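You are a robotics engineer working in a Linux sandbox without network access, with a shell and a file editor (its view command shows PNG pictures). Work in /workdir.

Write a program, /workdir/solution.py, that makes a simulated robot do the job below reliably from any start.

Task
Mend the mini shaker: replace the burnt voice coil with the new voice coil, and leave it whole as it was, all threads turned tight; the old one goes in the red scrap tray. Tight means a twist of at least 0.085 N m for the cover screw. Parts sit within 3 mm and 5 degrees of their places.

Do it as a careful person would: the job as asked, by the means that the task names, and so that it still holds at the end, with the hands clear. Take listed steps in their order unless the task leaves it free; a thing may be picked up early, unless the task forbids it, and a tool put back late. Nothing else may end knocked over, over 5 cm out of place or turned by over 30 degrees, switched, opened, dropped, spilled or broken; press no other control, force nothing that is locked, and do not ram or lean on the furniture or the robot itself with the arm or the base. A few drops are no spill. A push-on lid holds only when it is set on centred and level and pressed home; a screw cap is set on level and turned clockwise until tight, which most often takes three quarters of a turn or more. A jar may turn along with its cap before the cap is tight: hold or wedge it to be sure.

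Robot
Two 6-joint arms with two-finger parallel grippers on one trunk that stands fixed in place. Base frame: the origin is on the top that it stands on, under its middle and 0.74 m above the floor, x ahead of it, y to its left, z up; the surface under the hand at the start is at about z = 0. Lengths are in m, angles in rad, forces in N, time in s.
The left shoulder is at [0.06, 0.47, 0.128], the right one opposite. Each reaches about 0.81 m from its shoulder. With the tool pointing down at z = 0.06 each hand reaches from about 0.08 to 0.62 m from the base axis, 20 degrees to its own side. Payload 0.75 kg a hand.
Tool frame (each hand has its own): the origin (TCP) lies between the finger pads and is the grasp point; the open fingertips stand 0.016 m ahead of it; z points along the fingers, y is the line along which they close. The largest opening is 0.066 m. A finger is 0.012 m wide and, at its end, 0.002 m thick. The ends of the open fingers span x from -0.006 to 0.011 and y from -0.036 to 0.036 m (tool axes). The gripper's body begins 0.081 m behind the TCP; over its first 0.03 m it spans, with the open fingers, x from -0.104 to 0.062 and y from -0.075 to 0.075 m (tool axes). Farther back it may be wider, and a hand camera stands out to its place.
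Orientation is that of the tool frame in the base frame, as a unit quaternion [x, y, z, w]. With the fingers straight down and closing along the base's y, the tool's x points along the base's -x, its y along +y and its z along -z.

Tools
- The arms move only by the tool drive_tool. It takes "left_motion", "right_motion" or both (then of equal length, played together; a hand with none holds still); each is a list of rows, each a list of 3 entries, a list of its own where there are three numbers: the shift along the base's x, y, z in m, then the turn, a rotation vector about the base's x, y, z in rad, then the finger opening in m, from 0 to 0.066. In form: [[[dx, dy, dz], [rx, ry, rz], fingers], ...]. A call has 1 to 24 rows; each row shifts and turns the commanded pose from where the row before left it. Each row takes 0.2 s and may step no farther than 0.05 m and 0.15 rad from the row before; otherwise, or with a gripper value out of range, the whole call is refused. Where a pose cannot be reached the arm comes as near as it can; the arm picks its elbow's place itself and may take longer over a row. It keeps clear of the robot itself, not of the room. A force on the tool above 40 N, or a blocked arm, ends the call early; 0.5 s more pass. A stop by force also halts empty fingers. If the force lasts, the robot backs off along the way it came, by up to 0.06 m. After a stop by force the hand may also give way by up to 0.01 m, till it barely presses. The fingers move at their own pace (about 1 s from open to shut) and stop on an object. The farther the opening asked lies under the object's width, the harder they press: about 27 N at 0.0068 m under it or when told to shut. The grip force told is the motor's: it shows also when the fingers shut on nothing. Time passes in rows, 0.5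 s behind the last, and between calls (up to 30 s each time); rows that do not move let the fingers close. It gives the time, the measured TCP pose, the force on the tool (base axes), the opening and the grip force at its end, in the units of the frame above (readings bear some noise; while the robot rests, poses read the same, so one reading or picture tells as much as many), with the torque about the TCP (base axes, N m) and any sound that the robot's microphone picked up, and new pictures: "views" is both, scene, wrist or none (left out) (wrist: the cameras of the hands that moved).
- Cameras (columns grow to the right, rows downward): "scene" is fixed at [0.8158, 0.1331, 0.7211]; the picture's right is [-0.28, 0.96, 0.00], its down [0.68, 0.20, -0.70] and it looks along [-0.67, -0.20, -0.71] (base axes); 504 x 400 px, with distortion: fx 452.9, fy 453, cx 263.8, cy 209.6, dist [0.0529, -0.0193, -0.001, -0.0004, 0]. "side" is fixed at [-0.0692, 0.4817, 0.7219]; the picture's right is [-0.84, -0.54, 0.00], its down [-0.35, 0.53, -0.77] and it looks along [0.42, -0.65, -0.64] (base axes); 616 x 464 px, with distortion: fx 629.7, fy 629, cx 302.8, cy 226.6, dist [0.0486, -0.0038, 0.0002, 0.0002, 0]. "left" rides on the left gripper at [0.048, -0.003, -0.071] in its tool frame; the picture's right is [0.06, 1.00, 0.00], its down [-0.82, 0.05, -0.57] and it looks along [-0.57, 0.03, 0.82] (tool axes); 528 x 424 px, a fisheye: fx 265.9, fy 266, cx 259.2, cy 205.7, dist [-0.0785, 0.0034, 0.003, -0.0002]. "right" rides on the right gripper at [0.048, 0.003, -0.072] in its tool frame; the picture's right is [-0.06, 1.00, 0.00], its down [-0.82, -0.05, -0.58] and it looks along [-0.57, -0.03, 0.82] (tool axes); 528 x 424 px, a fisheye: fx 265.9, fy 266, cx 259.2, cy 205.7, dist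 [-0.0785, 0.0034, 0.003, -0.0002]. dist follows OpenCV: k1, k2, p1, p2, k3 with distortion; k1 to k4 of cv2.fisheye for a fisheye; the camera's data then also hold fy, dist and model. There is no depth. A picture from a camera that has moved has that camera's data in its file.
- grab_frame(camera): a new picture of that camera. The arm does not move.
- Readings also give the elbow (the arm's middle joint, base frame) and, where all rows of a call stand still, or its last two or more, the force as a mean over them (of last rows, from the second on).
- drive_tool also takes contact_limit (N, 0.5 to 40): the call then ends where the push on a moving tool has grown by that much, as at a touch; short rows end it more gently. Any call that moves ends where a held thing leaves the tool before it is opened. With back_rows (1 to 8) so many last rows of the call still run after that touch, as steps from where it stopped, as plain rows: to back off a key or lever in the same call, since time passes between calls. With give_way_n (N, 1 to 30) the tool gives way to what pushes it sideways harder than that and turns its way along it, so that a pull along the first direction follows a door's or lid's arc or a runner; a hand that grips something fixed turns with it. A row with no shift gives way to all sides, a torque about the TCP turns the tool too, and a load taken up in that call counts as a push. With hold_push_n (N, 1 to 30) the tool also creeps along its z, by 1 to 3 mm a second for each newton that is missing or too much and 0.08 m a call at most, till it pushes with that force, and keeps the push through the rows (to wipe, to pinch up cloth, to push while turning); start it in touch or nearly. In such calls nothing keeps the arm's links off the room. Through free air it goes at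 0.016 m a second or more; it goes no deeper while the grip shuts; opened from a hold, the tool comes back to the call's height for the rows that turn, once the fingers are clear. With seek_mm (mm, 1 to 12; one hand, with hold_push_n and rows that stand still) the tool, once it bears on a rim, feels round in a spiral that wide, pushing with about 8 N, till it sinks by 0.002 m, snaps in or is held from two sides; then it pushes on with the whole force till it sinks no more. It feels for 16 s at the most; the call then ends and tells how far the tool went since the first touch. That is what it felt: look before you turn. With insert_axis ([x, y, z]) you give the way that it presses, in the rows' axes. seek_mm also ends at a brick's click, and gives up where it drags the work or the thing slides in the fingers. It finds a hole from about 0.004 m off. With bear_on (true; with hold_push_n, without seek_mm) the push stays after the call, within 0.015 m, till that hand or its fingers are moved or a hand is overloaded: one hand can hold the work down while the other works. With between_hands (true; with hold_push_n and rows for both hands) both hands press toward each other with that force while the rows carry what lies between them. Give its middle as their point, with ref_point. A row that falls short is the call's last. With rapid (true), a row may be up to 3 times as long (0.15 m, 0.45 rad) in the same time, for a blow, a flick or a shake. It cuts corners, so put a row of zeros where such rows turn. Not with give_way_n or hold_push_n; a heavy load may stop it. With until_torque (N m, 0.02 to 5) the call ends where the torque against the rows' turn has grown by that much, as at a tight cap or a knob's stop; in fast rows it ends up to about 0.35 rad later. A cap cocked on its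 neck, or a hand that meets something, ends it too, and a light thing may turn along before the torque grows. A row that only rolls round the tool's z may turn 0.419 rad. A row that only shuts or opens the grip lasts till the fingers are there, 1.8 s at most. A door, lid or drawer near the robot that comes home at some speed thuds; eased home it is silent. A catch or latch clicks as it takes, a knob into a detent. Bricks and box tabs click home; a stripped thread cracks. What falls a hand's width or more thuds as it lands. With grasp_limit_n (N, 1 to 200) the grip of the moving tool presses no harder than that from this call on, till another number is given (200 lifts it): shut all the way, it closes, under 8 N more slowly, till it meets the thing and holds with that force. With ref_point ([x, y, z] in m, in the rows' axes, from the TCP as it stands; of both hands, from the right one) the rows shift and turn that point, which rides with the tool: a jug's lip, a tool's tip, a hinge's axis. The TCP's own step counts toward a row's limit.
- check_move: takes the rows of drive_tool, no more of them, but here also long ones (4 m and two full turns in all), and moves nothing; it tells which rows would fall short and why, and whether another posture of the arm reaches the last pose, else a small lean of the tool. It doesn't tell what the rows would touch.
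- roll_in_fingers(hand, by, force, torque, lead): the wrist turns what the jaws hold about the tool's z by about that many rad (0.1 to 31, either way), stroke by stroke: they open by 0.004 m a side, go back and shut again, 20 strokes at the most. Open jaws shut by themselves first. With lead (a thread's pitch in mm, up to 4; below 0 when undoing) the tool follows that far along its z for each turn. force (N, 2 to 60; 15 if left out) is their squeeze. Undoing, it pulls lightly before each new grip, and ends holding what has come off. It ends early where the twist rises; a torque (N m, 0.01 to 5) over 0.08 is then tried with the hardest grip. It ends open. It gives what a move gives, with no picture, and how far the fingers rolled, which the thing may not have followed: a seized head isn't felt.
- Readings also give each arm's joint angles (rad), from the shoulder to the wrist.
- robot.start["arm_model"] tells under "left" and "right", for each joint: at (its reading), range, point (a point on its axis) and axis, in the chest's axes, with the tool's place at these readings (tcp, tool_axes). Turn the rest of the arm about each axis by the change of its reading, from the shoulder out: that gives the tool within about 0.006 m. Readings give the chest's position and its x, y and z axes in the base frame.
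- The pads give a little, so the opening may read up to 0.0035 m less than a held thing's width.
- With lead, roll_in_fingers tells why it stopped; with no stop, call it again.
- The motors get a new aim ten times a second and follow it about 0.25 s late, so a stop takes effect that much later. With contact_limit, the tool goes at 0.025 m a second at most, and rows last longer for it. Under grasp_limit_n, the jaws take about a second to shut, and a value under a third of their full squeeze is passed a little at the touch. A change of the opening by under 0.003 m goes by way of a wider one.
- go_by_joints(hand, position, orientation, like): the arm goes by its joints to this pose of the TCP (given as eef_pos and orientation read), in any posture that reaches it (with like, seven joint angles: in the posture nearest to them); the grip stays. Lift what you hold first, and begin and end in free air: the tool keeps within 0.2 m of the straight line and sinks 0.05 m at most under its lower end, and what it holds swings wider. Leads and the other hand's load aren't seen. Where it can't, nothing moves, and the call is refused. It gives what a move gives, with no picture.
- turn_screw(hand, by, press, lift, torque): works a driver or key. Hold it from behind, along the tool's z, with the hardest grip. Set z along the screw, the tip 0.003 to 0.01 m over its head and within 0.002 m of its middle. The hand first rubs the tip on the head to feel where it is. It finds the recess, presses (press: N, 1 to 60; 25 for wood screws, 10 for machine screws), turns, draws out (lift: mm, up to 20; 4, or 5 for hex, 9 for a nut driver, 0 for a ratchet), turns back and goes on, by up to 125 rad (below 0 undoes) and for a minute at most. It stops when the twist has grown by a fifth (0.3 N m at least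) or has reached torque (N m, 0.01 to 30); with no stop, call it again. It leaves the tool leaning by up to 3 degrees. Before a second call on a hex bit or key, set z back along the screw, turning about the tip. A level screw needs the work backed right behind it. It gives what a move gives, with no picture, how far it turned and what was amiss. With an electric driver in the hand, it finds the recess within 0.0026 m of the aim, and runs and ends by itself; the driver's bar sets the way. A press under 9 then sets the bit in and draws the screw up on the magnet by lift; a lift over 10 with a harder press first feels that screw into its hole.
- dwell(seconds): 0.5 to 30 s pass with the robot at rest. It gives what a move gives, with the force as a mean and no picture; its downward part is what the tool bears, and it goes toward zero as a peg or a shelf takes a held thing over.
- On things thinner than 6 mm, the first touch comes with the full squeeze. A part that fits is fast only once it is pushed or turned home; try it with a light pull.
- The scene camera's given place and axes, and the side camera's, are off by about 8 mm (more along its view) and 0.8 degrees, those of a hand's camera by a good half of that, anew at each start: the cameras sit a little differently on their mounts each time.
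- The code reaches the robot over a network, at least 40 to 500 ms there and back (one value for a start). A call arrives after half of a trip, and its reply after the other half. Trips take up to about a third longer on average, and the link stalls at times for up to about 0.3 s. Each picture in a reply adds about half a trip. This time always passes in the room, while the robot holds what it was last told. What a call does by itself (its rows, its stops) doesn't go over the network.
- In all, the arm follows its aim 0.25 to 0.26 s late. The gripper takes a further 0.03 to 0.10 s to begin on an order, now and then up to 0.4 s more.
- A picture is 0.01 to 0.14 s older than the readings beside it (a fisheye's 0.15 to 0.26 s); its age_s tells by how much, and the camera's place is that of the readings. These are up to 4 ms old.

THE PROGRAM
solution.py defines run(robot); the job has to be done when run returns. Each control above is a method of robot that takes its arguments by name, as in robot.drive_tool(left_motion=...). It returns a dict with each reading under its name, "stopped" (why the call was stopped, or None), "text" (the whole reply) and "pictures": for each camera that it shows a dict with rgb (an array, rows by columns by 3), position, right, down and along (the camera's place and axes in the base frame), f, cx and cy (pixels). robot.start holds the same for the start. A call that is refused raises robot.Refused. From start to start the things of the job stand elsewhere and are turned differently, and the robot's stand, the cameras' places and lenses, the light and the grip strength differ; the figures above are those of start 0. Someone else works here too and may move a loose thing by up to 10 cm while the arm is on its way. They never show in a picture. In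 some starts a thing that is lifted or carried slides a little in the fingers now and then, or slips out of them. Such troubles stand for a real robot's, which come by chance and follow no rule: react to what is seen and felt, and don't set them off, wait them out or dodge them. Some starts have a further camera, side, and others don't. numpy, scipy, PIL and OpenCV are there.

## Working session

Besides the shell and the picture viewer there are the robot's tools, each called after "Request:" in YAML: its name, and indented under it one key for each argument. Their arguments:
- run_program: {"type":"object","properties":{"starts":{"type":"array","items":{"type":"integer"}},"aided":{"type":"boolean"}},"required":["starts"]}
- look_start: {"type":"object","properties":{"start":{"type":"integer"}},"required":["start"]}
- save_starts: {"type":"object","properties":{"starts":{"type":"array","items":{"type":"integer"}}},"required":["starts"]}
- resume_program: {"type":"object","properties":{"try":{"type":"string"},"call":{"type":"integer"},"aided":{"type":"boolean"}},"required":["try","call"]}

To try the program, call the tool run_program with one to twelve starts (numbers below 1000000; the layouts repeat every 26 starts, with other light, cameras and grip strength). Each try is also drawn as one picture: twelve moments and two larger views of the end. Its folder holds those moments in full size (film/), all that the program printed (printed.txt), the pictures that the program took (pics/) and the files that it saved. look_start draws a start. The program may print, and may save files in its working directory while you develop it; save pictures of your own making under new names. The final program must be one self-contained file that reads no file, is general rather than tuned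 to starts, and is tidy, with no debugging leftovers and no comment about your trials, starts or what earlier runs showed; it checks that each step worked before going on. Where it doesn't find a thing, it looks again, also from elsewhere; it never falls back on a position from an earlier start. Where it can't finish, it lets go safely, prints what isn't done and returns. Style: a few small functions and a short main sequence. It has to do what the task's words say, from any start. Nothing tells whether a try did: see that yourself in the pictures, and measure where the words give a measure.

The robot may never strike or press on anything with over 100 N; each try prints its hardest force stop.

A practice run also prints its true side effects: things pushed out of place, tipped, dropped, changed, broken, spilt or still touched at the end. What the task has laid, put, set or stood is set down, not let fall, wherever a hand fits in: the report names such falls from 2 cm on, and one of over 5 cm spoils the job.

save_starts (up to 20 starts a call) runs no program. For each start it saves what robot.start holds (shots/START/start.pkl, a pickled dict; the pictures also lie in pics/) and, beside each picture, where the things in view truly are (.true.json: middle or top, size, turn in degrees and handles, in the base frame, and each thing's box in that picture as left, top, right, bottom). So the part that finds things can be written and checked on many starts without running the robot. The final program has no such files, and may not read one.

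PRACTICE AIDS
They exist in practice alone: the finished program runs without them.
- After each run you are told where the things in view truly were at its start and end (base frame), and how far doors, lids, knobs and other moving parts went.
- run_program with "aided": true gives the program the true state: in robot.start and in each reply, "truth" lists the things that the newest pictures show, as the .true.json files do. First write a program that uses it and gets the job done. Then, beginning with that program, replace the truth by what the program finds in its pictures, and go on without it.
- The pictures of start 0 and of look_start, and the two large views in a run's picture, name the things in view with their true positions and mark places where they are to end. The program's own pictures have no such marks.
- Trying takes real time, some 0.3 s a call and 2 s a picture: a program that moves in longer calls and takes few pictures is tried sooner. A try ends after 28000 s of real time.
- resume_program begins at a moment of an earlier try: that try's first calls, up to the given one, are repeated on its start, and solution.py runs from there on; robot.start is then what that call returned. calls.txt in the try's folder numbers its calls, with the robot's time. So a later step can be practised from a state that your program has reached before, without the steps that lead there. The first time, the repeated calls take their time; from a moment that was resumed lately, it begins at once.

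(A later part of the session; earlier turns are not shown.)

Request:
run_program:
  starts: [0,11,21]

```text
start 0: the program ran to its end; ended at 474 s after 271 calls; force stops 0; side effects: ms flexure is still touched; picture: runs/029_start0/film.png
truly, at the start (base frame, m): mini shaker body middle [0.27, -0.082, 0.038], turned -85.0 degrees; new voice coil middle [0.413, -0.189, 0.031], turned -14.0 degrees; flexure ring middle [0.27, -0.082, 0.072], turned -85.0 degrees; shaker cover middle [0.27, -0.082, 0.079], turned -85.0 degrees; cover screw middle [0.266, -0.038, 0.07], turned -85.0 degrees; cover screw middle [0.274, -0.126, 0.07], turned -85.0 degrees; burnt voice coil middle [0.27, -0.082, 0.074], turned -85.0 degrees; red scrap tray top [0.381, 0.163, 0.004], turned -81.0 degrees; red scrap tray middle [0.381, 0.163, 0.015], turned -81.0 degrees; shaker leaflet middle [0.581, -0.051, 0.133], turned -96.0 degrees; t-handle hex key middle [0.373, -0.444, 0.059], turned 6.0 degrees; spares board middle [0.349, -0.406, 0.02], turned -84.0 degrees; blue shop towel middle [0.35, 0.438, 0.016], its own corners [[0.361, 0.476, 0.001], [0.429, 0.432, 0.019], [0.403, 0.453, 0.019], [0.229, 0.484, 0.001]], 29% lying open; red shop towel middle [0.62, 0.306, 0.023], its own corners [[0.692, 0.294, 0.011], [0.677, 0.224, 0.001], [0.648, 0.249, 0.02], [0.576, 0.405, 0.001]], 21% lying open
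truly, at the end (base frame, m): mini shaker body middle [0.269, -0.087, 0.038], turned -88.0 degrees; new voice coil middle [0.413, -0.189, 0.031], turned -14.0 degrees; flexure ring middle [0.146, 0.021, 0.021], turned -69.0 degrees; shaker cover middle [0.303, -0.272, 0.012], turned -110.0 degrees; cover screw middle [0.318, -0.231, 0.011], turned 51.0 degrees; cover screw middle [0.288, -0.314, 0.011], turned 96.0 degrees; burnt voice coil middle [0.269, -0.087, 0.074], turned -88.0 degrees; red scrap tray top [0.381, 0.163, 0.004], turned -81.0 degrees; red scrap tray middle [0.381, 0.163, 0.015], turned -81.0 degrees; blue shop towel middle [0.35, 0.438, 0.016], its own corners [[0.361, 0.476, 0.001], [0.429, 0.432, 0.019], [0.403, 0.453, 0.019], [0.229, 0.484, 0.001]], 29% lying open; shaker leaflet middle [0.581, -0.051, 0.133], turned -96.0 degrees
 1040, in put
    sink(bench, thing, place)
    ~~~~^^^^^^^^^^^^^^^^^^^^^
  File "solution.py", line 1299, in g
    r = f(*a, **k); say(name, *[x.name for x in a if isinstance(x, Thing)], '->', r if name != 'plan' or r is None else (r[0].side, np.round(r[1:], 2))); return r
  File "solution.py", line 1017, in sink
    look(CLOSE)
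    ~~~~^^^^^^^
  File "solution.py", line 1009, in look
    view = check_hold(bench, hand)
  File "solution.py", line 982, in check_hold
    raise Trouble(f"the {thing.name} has slipped in the fingers")
<run_path>.Trouble: the flexure ring has slipped in the fingers

start 11: the program ran to its end; ended at 473 s after 291 calls; force stops 0; side effects: ms burnt is still touched; picture: runs/029_start11/film.png
truly, at the start (base frame, m): mini shaker body middle [0.318, 0.073, 0.038], turned -94.0 degrees; new voice coil middle [0.385, -0.199, 0.039], turned 164.0 degrees; shaker cover middle [0.318, 0.073, 0.079], turned -94.0 degrees; cover screw middle [0.321, 0.117, 0.07], turned -94.0 degrees; cover screw middle [0.316, 0.029, 0.07], turned -94.0 degrees; burnt voice coil middle [0.318, 0.073, 0.074], turned -94.0 degrees; red scrap tray top [0.3, 0.374, 0.004], turned -97.0 degrees; red lead middle [0.412, -0.47, 0.003]; yellow lead middle [0.412, -0.494, 0.003]; green lead middle [0.412, -0.518, 0.003]; blue lead middle [0.412, -0.542, 0.003]; white lead middle [0.412, -0.566, 0.003]; red shop towel middle [0.57, 0.406, 0.023], its own corners [[0.642, 0.394, 0.011], [0.627, 0.324, 0.001], [0.598, 0.349, 0.02], [0.526, 0.506, 0.001]], 21% lying open; t-handle hex key middle [0.305, -0.265, 0.059], turned -38.0 degrees; red scrap tray middle [0.3, 0.374, 0.015], turned -97.0 degrees; orange t-shirt middle [0.571, -0.327, 0.03], its own corners (two of the hem, then the upper outer ends) [[0.539, -0.338, 0.009], [0.565, -0.345, 0.001], [0.629, -0.413, 0.001], [0.544, -0.227, 0.002]], the middle of its top edge [0.615, -0.31, 0.002], 22% lying open
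truly, at the end (base frame, m): mini shaker body middle [0.318, 0.081, 0.038], turned -88.0 degrees; new voice coil middle [0.385, -0.199, 0.039], turned 164.0 degrees; flexure ring middle [0.197, -0.028, 0.01], turned -108.0 degrees; shaker cover middle [0.175, 0.202, 0.012], turned -100.0 degrees; cover screw middle [0.181, 0.245, 0.011], turned 88.0 degrees; cover screw middle [0.167, 0.158, 0.011], turned 127.0 degrees; burnt voice coil middle [0.302, 0.375, 0.044], turned -53.0 degrees; red scrap tray top [0.3, 0.374, 0.004], turned -97.0 degrees; red scrap tray middle [0.3, 0.374, 0.015], turned -97.0 degrees; blue shop towel middle [0.3, 0.538, 0.016], its own corners [[0.311, 0.576, 0.001], [0.379, 0.533, 0.019], [0.353, 0.554, 0.019], [0.178, 0.584, 0.001]], 29% lying open; t-handle hex key middle [0.305, -0.265, 0.059], turned -38.0 degrees; red plug middle [0.169, -0.472, 0.007], turned 90.0 degrees; yellow plug middle [0.169, -0.496, 0.007], turned 90.0 degrees; red shop towel middle [0.57, 0.406, 0.023], its own corners [[0.642, 0.394, 0.011], [0.627, 0.324, 0.001], [0.598, 0.349, 0.02], [0.526, 0.506, 0.001]], 21% lying open; green plug middle [0.169, -0.52, 0.007], turned 90.0 degrees; blue plug middle [0.169, -0.54, 0.007], turned -90.0 degrees
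ne 1040, in put
    sink(bench, thing, place)
    ~~~~^^^^^^^^^^^^^^^^^^^^^
  File "solution.py", line 1299, in g
    r = f(*a, **k); say(name, *[x.name for x in a if isinstance(x, Thing)], '->', r if name != 'plan' or r is None else (r[0].side, np.round(r[1:], 2))); return r
  File "solution.py", line 1017, in sink
    look(CLOSE)
    ~~~~^^^^^^^
  File "solution.py", line 1009, in look
    view = check_hold(bench, hand)
  File "solution.py", line 982, in check_hold
    raise Trouble(f"the {thing.name} has slipped in the fingers")
<run_path>.Trouble: the burnt coil has slipped in the fingers

start 21: the program ran to its end; ended at 121 s after 61 calls; force stops 0; side effects: none; picture: runs/029_start21/film.png
truly, at the start (base frame, m): mini shaker body middle [0.41, -0.047, 0.038], turned -62.0 degrees; new voice coil middle [0.291, -0.385, 0.039], turned 82.0 degrees; shaker cover middle [0.41, -0.047, 0.079], turned -62.0 degrees; cover screw middle [0.389, -0.008, 0.07], turned -62.0 degrees; cover screw middle [0.43, -0.086, 0.07], turned -62.0 degrees; burnt voice coil middle [0.41, -0.047, 0.074], turned -62.0 degrees; red scrap tray top [0.341, 0.181, 0.004], turned -102.0 degrees; red scrap tray middle [0.341, 0.181, 0.015], turned -102.0 degrees; t-handle hex key middle [0.35, -0.443, 0.059], turned -7.0 degrees; spares board middle [0.335, -0.401, 0.02], turned -97.0 degrees; shaker leaflet middle [0.626, -0.038, 0.133], turned -92.0 degrees; blue shop towel middle [0.35, 0.438, 0.016], its own corners [[0.361, 0.476, 0.001], [0.429, 0.432, 0.019], [0.403, 0.453, 0.019], [0.229, 0.484, 0.001]], 29% lying open; red shop towel middle [0.62, 0.306, 0.023], its own corners [[0.692, 0.294, 0.011], [0.677, 0.224, 0.001], [0.648, 0.249,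 0.02], [0.576, 0.405, 0.001]], 21% lying open
truly, at the end (base frame, m): mini shaker body middle [0.41, -0.047, 0.038], turned -62.0 degrees; new voice coil middle [0.291, -0.385, 0.039], turned 82.0 degrees; flexure ring middle [0.41, -0.047, 0.072], turned -62.0 degrees; shaker cover middle [0.41, -0.047, 0.079], turned -62.0 degrees; cover screw middle [0.389, -0.008, 0.07], turned -62.0 degrees; cover screw middle [0.43, -0.086, 0.07], turned -62.0 degrees; burnt voice coil middle [0.41, -0.047, 0.074], turned -62.0 degrees; red scrap tray top [0.341, 0.181, 0.004], turned -102.0 degrees; red scrap tray middle [0.341, 0.181, 0.015], turned -102.0 degrees; shaker leaflet middle [0.626, -0.038, 0.133], turned -92.0 degrees; blue shop towel middle [0.35, 0.438, 0.016], its own corners [[0.361, 0.476, 0.001], [0.429, 0.432, 0.019], [0.403, 0.453, 0.019], [0.229, 0.484, 0.001]], 29% lying open; red shop towel middle [0.62, 0.306, 0.023], its own corners [[0.692, 0.294, 0.011], [0.677, 0.224, 0.001], [0.648, 0.249, 0.02], [0.576, 0.405, 0.001]], 21% lying open; spares board middle [0.335, -0.401, 0.02], turned -97.0 degrees; t-handle hex key middle [0.35, -0.443, 0.059], turned -7.0 degrees
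  ~~~~^^^^^^^^^^^^
  File "solution.py", line 1309, in run
    for s in b.screws: undo(b, s)
                       ~~~~^^^^^^
  File "solution.py", line 1164, in undo
    loose = gauge(bench, hand, screw) > LOOSE
            ~~~~~^^^^^^^^^^^^^^^^^^^^
  File "solution.py", line 1299, in g
    r = f(*a, **k); say(name, *[x.name for x in a if isinstance(x, Thing)], '->', r if name != 'plan' or r is None else (r[0].side, np.round(r[1:], 2))); return r
  File "solution.py", line 1145, in gauge
    raise Trouble("a cover screw isn't in its hole")
<run_path>.Trouble: a cover screw isn't in its hole
```

```bash
cd /workdir && wc -l src/*.py && cat b.sh
```

```text
  200 src/bench.py
  154 src/carry.py
   82 src/dev.py
  234 src/hand.py
  115 src/kin.py
  145 src/models.py
  123 src/screws.py
    8 src/t1.py
   12 src/t2.py
   15 src/t3.py
  252 src/vis.py
 1340 total
#!/bin/bash
cd /workdir/src; cat kin.py vis.py models.py hand.py bench.py $(ls carry.py screws.py main.py 2>/dev/null) dev.py "$@" > ../solution.py; python3 -m py_compile ../solution.py
```

```bash
cd /workdir && cat src/kin.py src/vis.py
```

```text
import cv2
import numpy as np
from scipy import ndimage
from scipy.optimize import least_squares
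from scipy.spatial import ConvexHull
from scipy.spatial.transform import Rotation

# ---------------------------------------------------------------- rigid motions

UP = np.array([0.0, 0.0, 1.0])


def rot(vector):
    return Rotation.from_rotvec(vector).as_matrix()


def rotvec(matrix):
    return Rotation.from_matrix(matrix[:3, :3]).as_rotvec()


def pose(position=(0, 0, 0), turn=np.eye(3)):
    frame = np.eye(4)
    frame[:3, :3], frame[:3, 3] = turn, position
    return frame


def inv(frame):
    return pose(-frame[:3, :3].T @ frame[:3, 3], frame[:3, :3].T)


def apply(frame, points):
    return np.asarray(points, float) @ frame[:3, :3].T + frame[:3, 3]


def nudge(frame, step):
    """The frame shifted by step[:3] and turned about its origin by step[3:], in the outer axes."""
    return pose(frame[:3, 3] + step[:3], rot(step[3:]) @ frame[:3, :3])


def gap(target, frame):
    """The step that nudges frame onto target."""
    return np.r_[target[:3, 3] - frame[:3, 3], rotvec(target[:3, :3] @ frame[:3, :3].T)]


def raised(frame, height):
    return pose(UP * height) @ frame


def turned(frame, pivot, turn):
    """The frame turned about a point by a rotation vector."""
    return pose(pivot, rot(turn)) @ pose(-np.asarray(pivot)) @ frame


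def upright(position, yaw=0.0):
    return pose(position, rot(UP * yaw))


def hanging(position, yaw=0.0, pitch=0.0):
    """A tool pose with the fingers down; pitch swings the fingertips away from the camera's side."""
    return pose(position, rot(UP * yaw) @ rot([0, np.pi - pitch, 0]))


def yaw_of(frame):
    return np.arctan2(-frame[0, 1], frame[1, 1])


def wrap(angle, period=2 * np.pi):
    return (angle + period / 2) % period - period / 2


def unit(vector):
    return vector / np.maximum(np.linalg.norm(vector, axis=-1, keepdims=True), 1e-12)


class Chain:
    """The kinematics of one arm, from the robot's own description of it."""

    def __init__(self, start, side):
        model = start["arm_model"][side]
        chest = pose(start["chest position"])
        self.used = [i for i, (low, high) in enumerate(model["range"]) if high > low]
        self.zero = np.array(model["at"])[self.used]
        self.limits = np.array(model["range"])[self.used]
        self.points = apply(chest, np.array(model["point"])[self.used])
        self.axes = unit(np.array(model["axis"])[self.used])
        self.tool = chest @ pose(model["tcp"], Rotation.from_matrix(np.array(model["tool_axes"]).T).as_matrix())
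        self.shoulder = self.points[1]

    def links(self, q):
        """The tool's pose, and each joint's point and axis."""
        frame, points, axes = np.eye(4), [], []
        for point, axis, turn in zip(self.points, self.axes, rot(self.axes * (q - self.zero)[:, None])):
            points.append(apply(frame, point))
            axes.append(frame[:3, :3] @ axis)
            frame = frame @ pose(point - turn @ point, turn)
        return frame @ self.tool, np.array(points), np.array(axes)

    def forward(self, q):
        return self.links(q)[0]

    def jacobian(self, q):
        tool, points, axes = self.links(q)
        return tool, np.vstack([np.cross(axes, tool[:3, 3] - points).T, axes.T])

    def inverse(self, target, seed):
        """The joint angles near seed that reach target, the joints' limits aside; or None."""
        q = np.array(seed, float)
        for _ in range(40):
            tool, jacobian = self.jacobian(q)
            error = gap(target, tool)
            if np.abs(error).max() < 2e-6:
                return q
            step = np.linalg.solve(jacobian.T @ jacobian + 1e-6 * np.eye(6), jacobian.T @ error)
            q += step * min(1.0, 0.4 / np.abs(step).max())
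        return None


# ---------------------------------------------------------------- pictures

MAT = (0.55, 0.65, 0.55)  # every picture is scaled so that the bench mat has this colour
CONTRAST = np.array([[0.4, 0.4, 0.4], [-1.2, 2.4, -1.2], [0.8, 0.0, -0.8]])  # brightness, greenness, warmth


def mat_colour(rgb):
    lit = rgb[rgb[..., 1] > 0.2]
    green = lit[:, 1] / np.maximum(lit[:, ::2].max(1), 0.05)
    return np.median(lit[np.abs(green - np.percentile(green, 85)) < 0.04], axis=0)


class View:
    """One picture of a hand's fisheye camera; frame is the camera's pose in the base frame."""

    def __init__(self, picture):
        raw = np.asarray(picture["rgb"])[:, :, :3].astype(np.float32) / 255
        self.rgb = raw * (MAT / mat_colour(cv2.blur(raw, (5, 5))[::3, ::3])).astype(np.float32)
        self.glare = (raw[..., 1] > 0.97) & (raw.min(2) > 0.8)
        axes = np.array([picture["right"], picture["down"], picture["along"]], float).T
        self.frame = self.told = pose(picture["position"], Rotation.from_matrix(axes).as_matrix())
        self.focal = np.array([picture["f"], picture.get("fy", picture["f"])])
        self.centre = np.array([picture["cx"], picture["cy"]])
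        self.dist = np.array(picture.get("dist", np.zeros(4)), float)
        rows, columns = np.indices(self.glare.shape)
        self.hidden = np.hypot(columns - self.centre[0], rows - self.centre[1]) > 0.97 * self.focal[0]

    def bend(self, angle):
        return angle * (1 + sum(k * angle ** (2 * i + 2) for i, k in enumerate(self.dist)))

    def pixels(self, points):
        """Where points given in the camera's own axes show."""
        aside = np.maximum(np.hypot(points[..., 0], points[..., 1]), 1e-9)
        radius = self.bend(np.minimum(np.arctan2(aside, points[..., 2]), 1.6))
        return points[..., :2] * (radius / aside)[..., None] * self.focal + self.centre

    def project(self, points):
        return self.pixels(apply(inv(self.frame), points))

    def rays(self, pixels):
        """The directions of pixels in the camera's own axes."""
        flat = (np.asarray(pixels, float) - self.centre) / self.focal
        radius = np.maximum(np.linalg.norm(flat, axis=-1), 1e-9)
        table = np.linspace(0, 1.6, 800)
        angle = np.interp(radius, self.bend(table), table)
        return np.concatenate([flat * (np.sin(angle) / radius)[..., None], np.cos(angle)[..., None]], -1)

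    def on_level(self, pixels, height):
        """Where the rays of pixels meet the level plane at that height."""
        rays = self.rays(pixels) @ self.frame[:3, :3].T
        reach = (height - self.frame[2, 3]) / np.minimum(rays[..., 2], -0.02)
        return self.frame[:3, 3] + rays * reach[..., None]

    def sample(self, pixels, image=None):
        image = self.rgb if image is None else image
        flat = np.asarray(pixels, np.float32).reshape(-1, 2)
        planes = image.reshape(image.shape[:2] + (-1,))
        values = [ndimage.map_coordinates(planes[..., i], flat[:, ::-1].T, order=1, mode="nearest")
                  for i in range(planes.shape[2])]
        return np.stack(values, -1).reshape(np.shape(pixels)[:-1] + image.shape[2:])

    def shows(self, pixels):
        column, row = np.moveaxis(np.round(pixels).astype(int), -1, 0)
        height, width = self.hidden.shape
        inside = (column > 0) & (column < width - 1) & (row > 0) & (row < height - 1)
        return inside & ~self.hidden[row.clip(0, height - 1), column.clip(0, width - 1)]


# ---------------------------------------------------------------- models and their fit to a picture


class Drum:
    """An upright cylinder of a model, with a bore if it is a ring; tones are (top, side, bore's wall)."""

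    def __init__(self, x, y, radius, low, high, tones, bore=0.0):
        self.middle, self.radius, self.bore = np.array([x, y]), radius, bore
        self.low, self.high, self.tones = low, high, tones

    def span(self, eye, rays, radius):
        """Where rays enter and leave the endless cylinder of that radius."""
        start = eye[:2] - self.middle
        a = np.maximum((rays[:, :2] ** 2).sum(1), 1e-12)
        b = rays[:, :2] @ start
        square = b * b - a * (start @ start - radius ** 2)
        root = np.sqrt(np.maximum(square, 0))
        return np.where(square > 0, (-b - root) / a, np.inf), np.where(square > 0, (-b + root) / a, -np.inf)

    def hit(self, eye, rays):
        """The distance along each ray, and which of the tones it meets."""
        levels = (np.array([[self.low], [self.high]]) - eye[2]) / np.where(rays[:, 2] == 0, 1e-9, rays[:, 2])
        enter, leave = self.span(eye, rays, self.radius)
        face = (enter > levels.min(0)).astype(int)
        enter, leave = np.maximum(enter, levels.min(0)), np.minimum(leave, levels.max(0))
        if self.bore:
            hole_in, hole_out = self.span(eye, rays, self.bore)
            through = (enter > hole_in) & (enter < hole_out)
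            enter, face = np.where(through, hole_out, enter), np.where(through, 2, face)
        return np.where((enter < leave) & (enter > 0), enter, np.inf), face

    def edges(self, eye, spacing):
        """Points on the rims and outlines, and the direction of the edge at each."""
        points, along = [], []
        for radius in filter(None, (self.radius, self.bore)):
            angles = np.linspace(0, 2 * np.pi, int(np.clip(2 * np.pi * radius / spacing, 16, 100)), endpoint=False)
            out = np.c_[np.cos(angles), np.sin(angles), 0 * angles]
            for height in (self.low, self.high):
                points.append(np.r_[self.middle, height] + radius * out)
                along.append(np.cross(UP, out))
        towards = eye[:2] - self.middle
        count = int((self.high - self.low) / spacing)
        if count and np.hypot(*towards) > 1.1 * self.radius:
            for sign in (-1, 1):
                angle = np.arctan2(towards[1], towards[0]) + sign * np.arccos(self.radius / np.hypot(*towards))
                foot = self.middle + self.radius * np.array([np.cos(angle), np.sin(angle)])
                points.append(np.c_[np.tile(foot, (count, 1)), np.linspace(self.low, self.high, count + 2)[1:-1]])
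                along.append(np.tile(UP, (count, 1)))
        return np.vstack(points), np.vstack(along)


class Slab:
    """An upright box of a model; tones are (top, side)."""

    def __init__(self, x, y, half_x, half_y, low, high, tones, yaw=0.0):
        self.corners = np.array([[x - half_x, y - half_y, low], [x + half_x, y + half_y, high]])
        self.tones, self.turn = tones, rot(UP * yaw)

    def hit(self, eye, rays):
        rays = rays @ self.turn
        walls = (self.corners[:, None] - eye @ self.turn) / np.where(rays == 0, 1e-9, rays)
        enter, leave = walls.min(0).max(1), walls.max(0).min(1)
        return np.where((enter < leave) & (enter > 0), enter, np.inf), (walls.min(0).argmax(1) < 2).astype(int)

    def edges(self, eye, spacing):
        points, along = [], []
        for axis in (0, 1):
            ends = self.corners[:, axis]
            run = np.linspace(*ends, int((ends[1] - ends[0]) / spacing / 2) + 2)[1:-1]
            for across in self.corners[:, 1 - axis]:
                for height in self.corners[:, 2]:
                    line = np.full((len(run), 3), height)
                    line[:, axis], line[:, 1 - axis] = run, across
                    points.append(line)
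                    along.append(np.tile(np.eye(3)[axis], (len(run), 1)))
        return np.vstack(points) @ self.turn.T, np.vstack(along) @ self.turn.T


class Bar:
    """A box of a model with rounded edges, all of one tone."""

    def __init__(self, height, halves, radius, tone):
        self.middle, self.core, self.radius, self.tones = UP * height, np.array(halves) - radius, radius, (tone,)
        ball = unit(np.random.default_rng(0).normal(size=(1500, 3)))
        self.skin = self.middle + self.core * np.sign(ball) + radius * ball

    def hit(self, eye, rays):
        near = self.middle
        for _ in range(20):
            reach = ((near - eye) * rays).sum(1)
            passing = eye + rays * reach[:, None]
            near = np.clip(passing, self.middle - self.core, self.middle + self.core)
        inside = self.radius ** 2 - ((passing - near) ** 2).sum(1)
        return np.where((inside > 0) & (reach > 0), reach - np.sqrt(np.abs(inside)), np.inf), np.zeros(len(rays), int)

    def edges(self, eye, spacing):
        seen = Rotation.align_vectors([UP], [self.middle - eye])[0].apply(self.skin - eye)
        loop = self.skin[ConvexHull(seen[:, :2] / seen[:, 2:]).vertices]
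        loop = np.vstack([loop, loop[0]])
        run = np.r_[0, np.cumsum(np.linalg.norm(np.diff(loop, axis=0), axis=1))]
        stops = np.linspace(0, run[-1], 80, endpoint=False)
        along = lambda ahead: np.array([np.interp(stops + ahead, run, column) for column in loop.T]).T
        return along(0), unit(along(0.0004) - along(-0.0004))


def trace(scene, rays):
    """For rays from the camera into a scene of (solids, pose in the camera's axes): the depth, tone and owner met."""
    depth, owner = np.full(len(rays), np.inf), np.full(len(rays), -1)
    tone = np.tile(MAT, (len(rays), 1))
    for index, (solids, frame) in enumerate(scene):
        eye, local = inv(frame)[:3, 3], rays @ frame[:3, :3]
        for solid in solids:
            reach, face = solid.hit(eye, local)
            nearer = reach < depth
            depth[nearer], owner[nearer] = reach[nearer], index
            tone[nearer] = np.array(solid.tones, float)[face[nearer]]
    return depth, tone, owner


def outline(view, solids, frame, others, spacing=0.002):
    """The model's edges that should show: their points, pixels, normals in the picture and change of tone."""
    parts = [solid.edges(inv(frame)[:3, 3], spacing) for solid in solids]
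    points, along = (np.vstack(column) for column in zip(*parts))
    seen = apply(frame, points)
    pixels = view.pixels(seen)
    normals = unit(view.pixels(apply(frame, points + 1e-4 * along)) - pixels)[:, ::-1] * [1, -1]
    scene = [(solids, frame)] + list(others)
    depth = trace(scene, unit(seen))[0]
    keep = (depth > np.linalg.norm(seen, axis=1) - 0.0008) & view.shows(pixels + 3 * normals) & view.shows(pixels - 3 * normals)
    index = np.flatnonzero(keep)
    probes = pixels[index] + np.array([-2.2, -0.3, 0.3, 2.2])[:, None, None] * normals[index]
    tones = trace(scene, view.rays(probes.reshape(-1, 2)))[1].reshape(4, -1, 3)
    near, across, far = np.linalg.norm(np.diff(tones, axis=0) @ CONTRAST.T, axis=2)
    good = (near + far < 0.25 * across) & (across > 0.2)
    return points[index[good]], pixels[index[good]], normals[index[good]], (tones[2] - tones[1])[good]


def find_edges(view, pixels, normals, change, reach):
    """How far along its normal each edge truly lies, and its strength as a share of the expected one."""
    steps = np.arange(-reach - 2, reach + 2.01, 0.5)
    where = pixels[:, None] + steps[None, :, None] * normals[:, None]
    change = change @ CONTRAST.T
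    profile = np.einsum("nsc,nc->ns", view.sample(where) @ CONTRAST.T, change / (change ** 2).sum(1, keepdims=True))
    slope = ndimage.gaussian_filter1d(profile, 1.4, axis=1, order=1, mode="nearest") * 7
    slope[~view.shows(where)] = 0
    peak = 4 + (np.minimum(slope, 0.9 + 0.1 * slope) * np.exp(-0.35 * (steps / reach) ** 2))[:, 4:-4].argmax(1)
    rows = np.arange(len(peak))
    for _ in range(2):
        peak = np.clip(peak + slope[rows[:, None], peak[:, None] + [-1, 0, 1]].argmax(1) - 1, 1, len(steps) - 2)
    before, at, after = (slope[rows, peak + k] for k in (-1, 0, 1))
    shift = np.clip(0.5 * (before - after) / np.minimum(before - 2 * at + after, -1e-9), -1, 1)
    return steps[peak] + 0.5 * shift, at


def fit_pose(view, solids, frame, spread, centre, riders, others):
    """Fits a model, whose pose in the camera's axes is about frame, to the picture's edges.

    spread tells how far the pose may be off, along and about the axes of centre, a frame within the model.
    The riders move with it and the others stand still; both may hide parts of it. Gives the pose and the share of the expected edges that were found there.
    """
    step = np.zeros(6)
    placed = lambda step: frame @ centre @ pose(step[:3], rot(step[3:])) @ inv(centre)
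    prior = np.diag(1 / np.square(spread))
    widest = np.clip(2 * max(spread[:3]) * view.focal[0] / np.linalg.norm((frame @ centre)[:3, 3]), 4, 16)
    for reach in np.r_[np.geomspace(widest, 2, 3 + int(widest > 8)), 2]:
        scene = others + [(shape, placed(step) @ local) for shape, local in riders]
        points, pixels, normals, change = outline(view, solids, placed(step), scene)
        if len(points) < 12:
            return frame, 0.0
        offset, strength = find_edges(view, pixels, normals, change, reach)
        misfit = lambda step: ((view.pixels(apply(placed(step), points)) - pixels) * normals).sum(1) - offset
        slopes = np.array([(misfit(step + 1e-6 * axis) + offset) / 1e-6 for axis in np.eye(6)]).T
        slopes = np.c_[slopes, -change.mean(1)]
        begin, bloom = step.copy(), 0.0
        for width in np.array([3, 2, 1.4, 1, 1]) * max(0.4, reach / 6):
            residual = slopes @ np.r_[step - begin, bloom] - offset
            weight = (strength > 0.25) / (1 + (residual / width) ** 2) / (2 * width) ** 2
            normal = slopes.T @ (slopes * weight[:, None]) + np.diag(np.r_[np.diag(prior), 1 / 0.3 ** 2])
            pull = slopes.T @ (weight * residual) + np.r_[prior @ step, (bloom - 0.3) / 0.3 ** 2]
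            update = np.linalg.solve(normal, pull)
            step, bloom = step - update[:6], bloom - update[6]
    return placed(step), np.mean((strength > 0.25) & (np.abs(residual) < 0.8))
```

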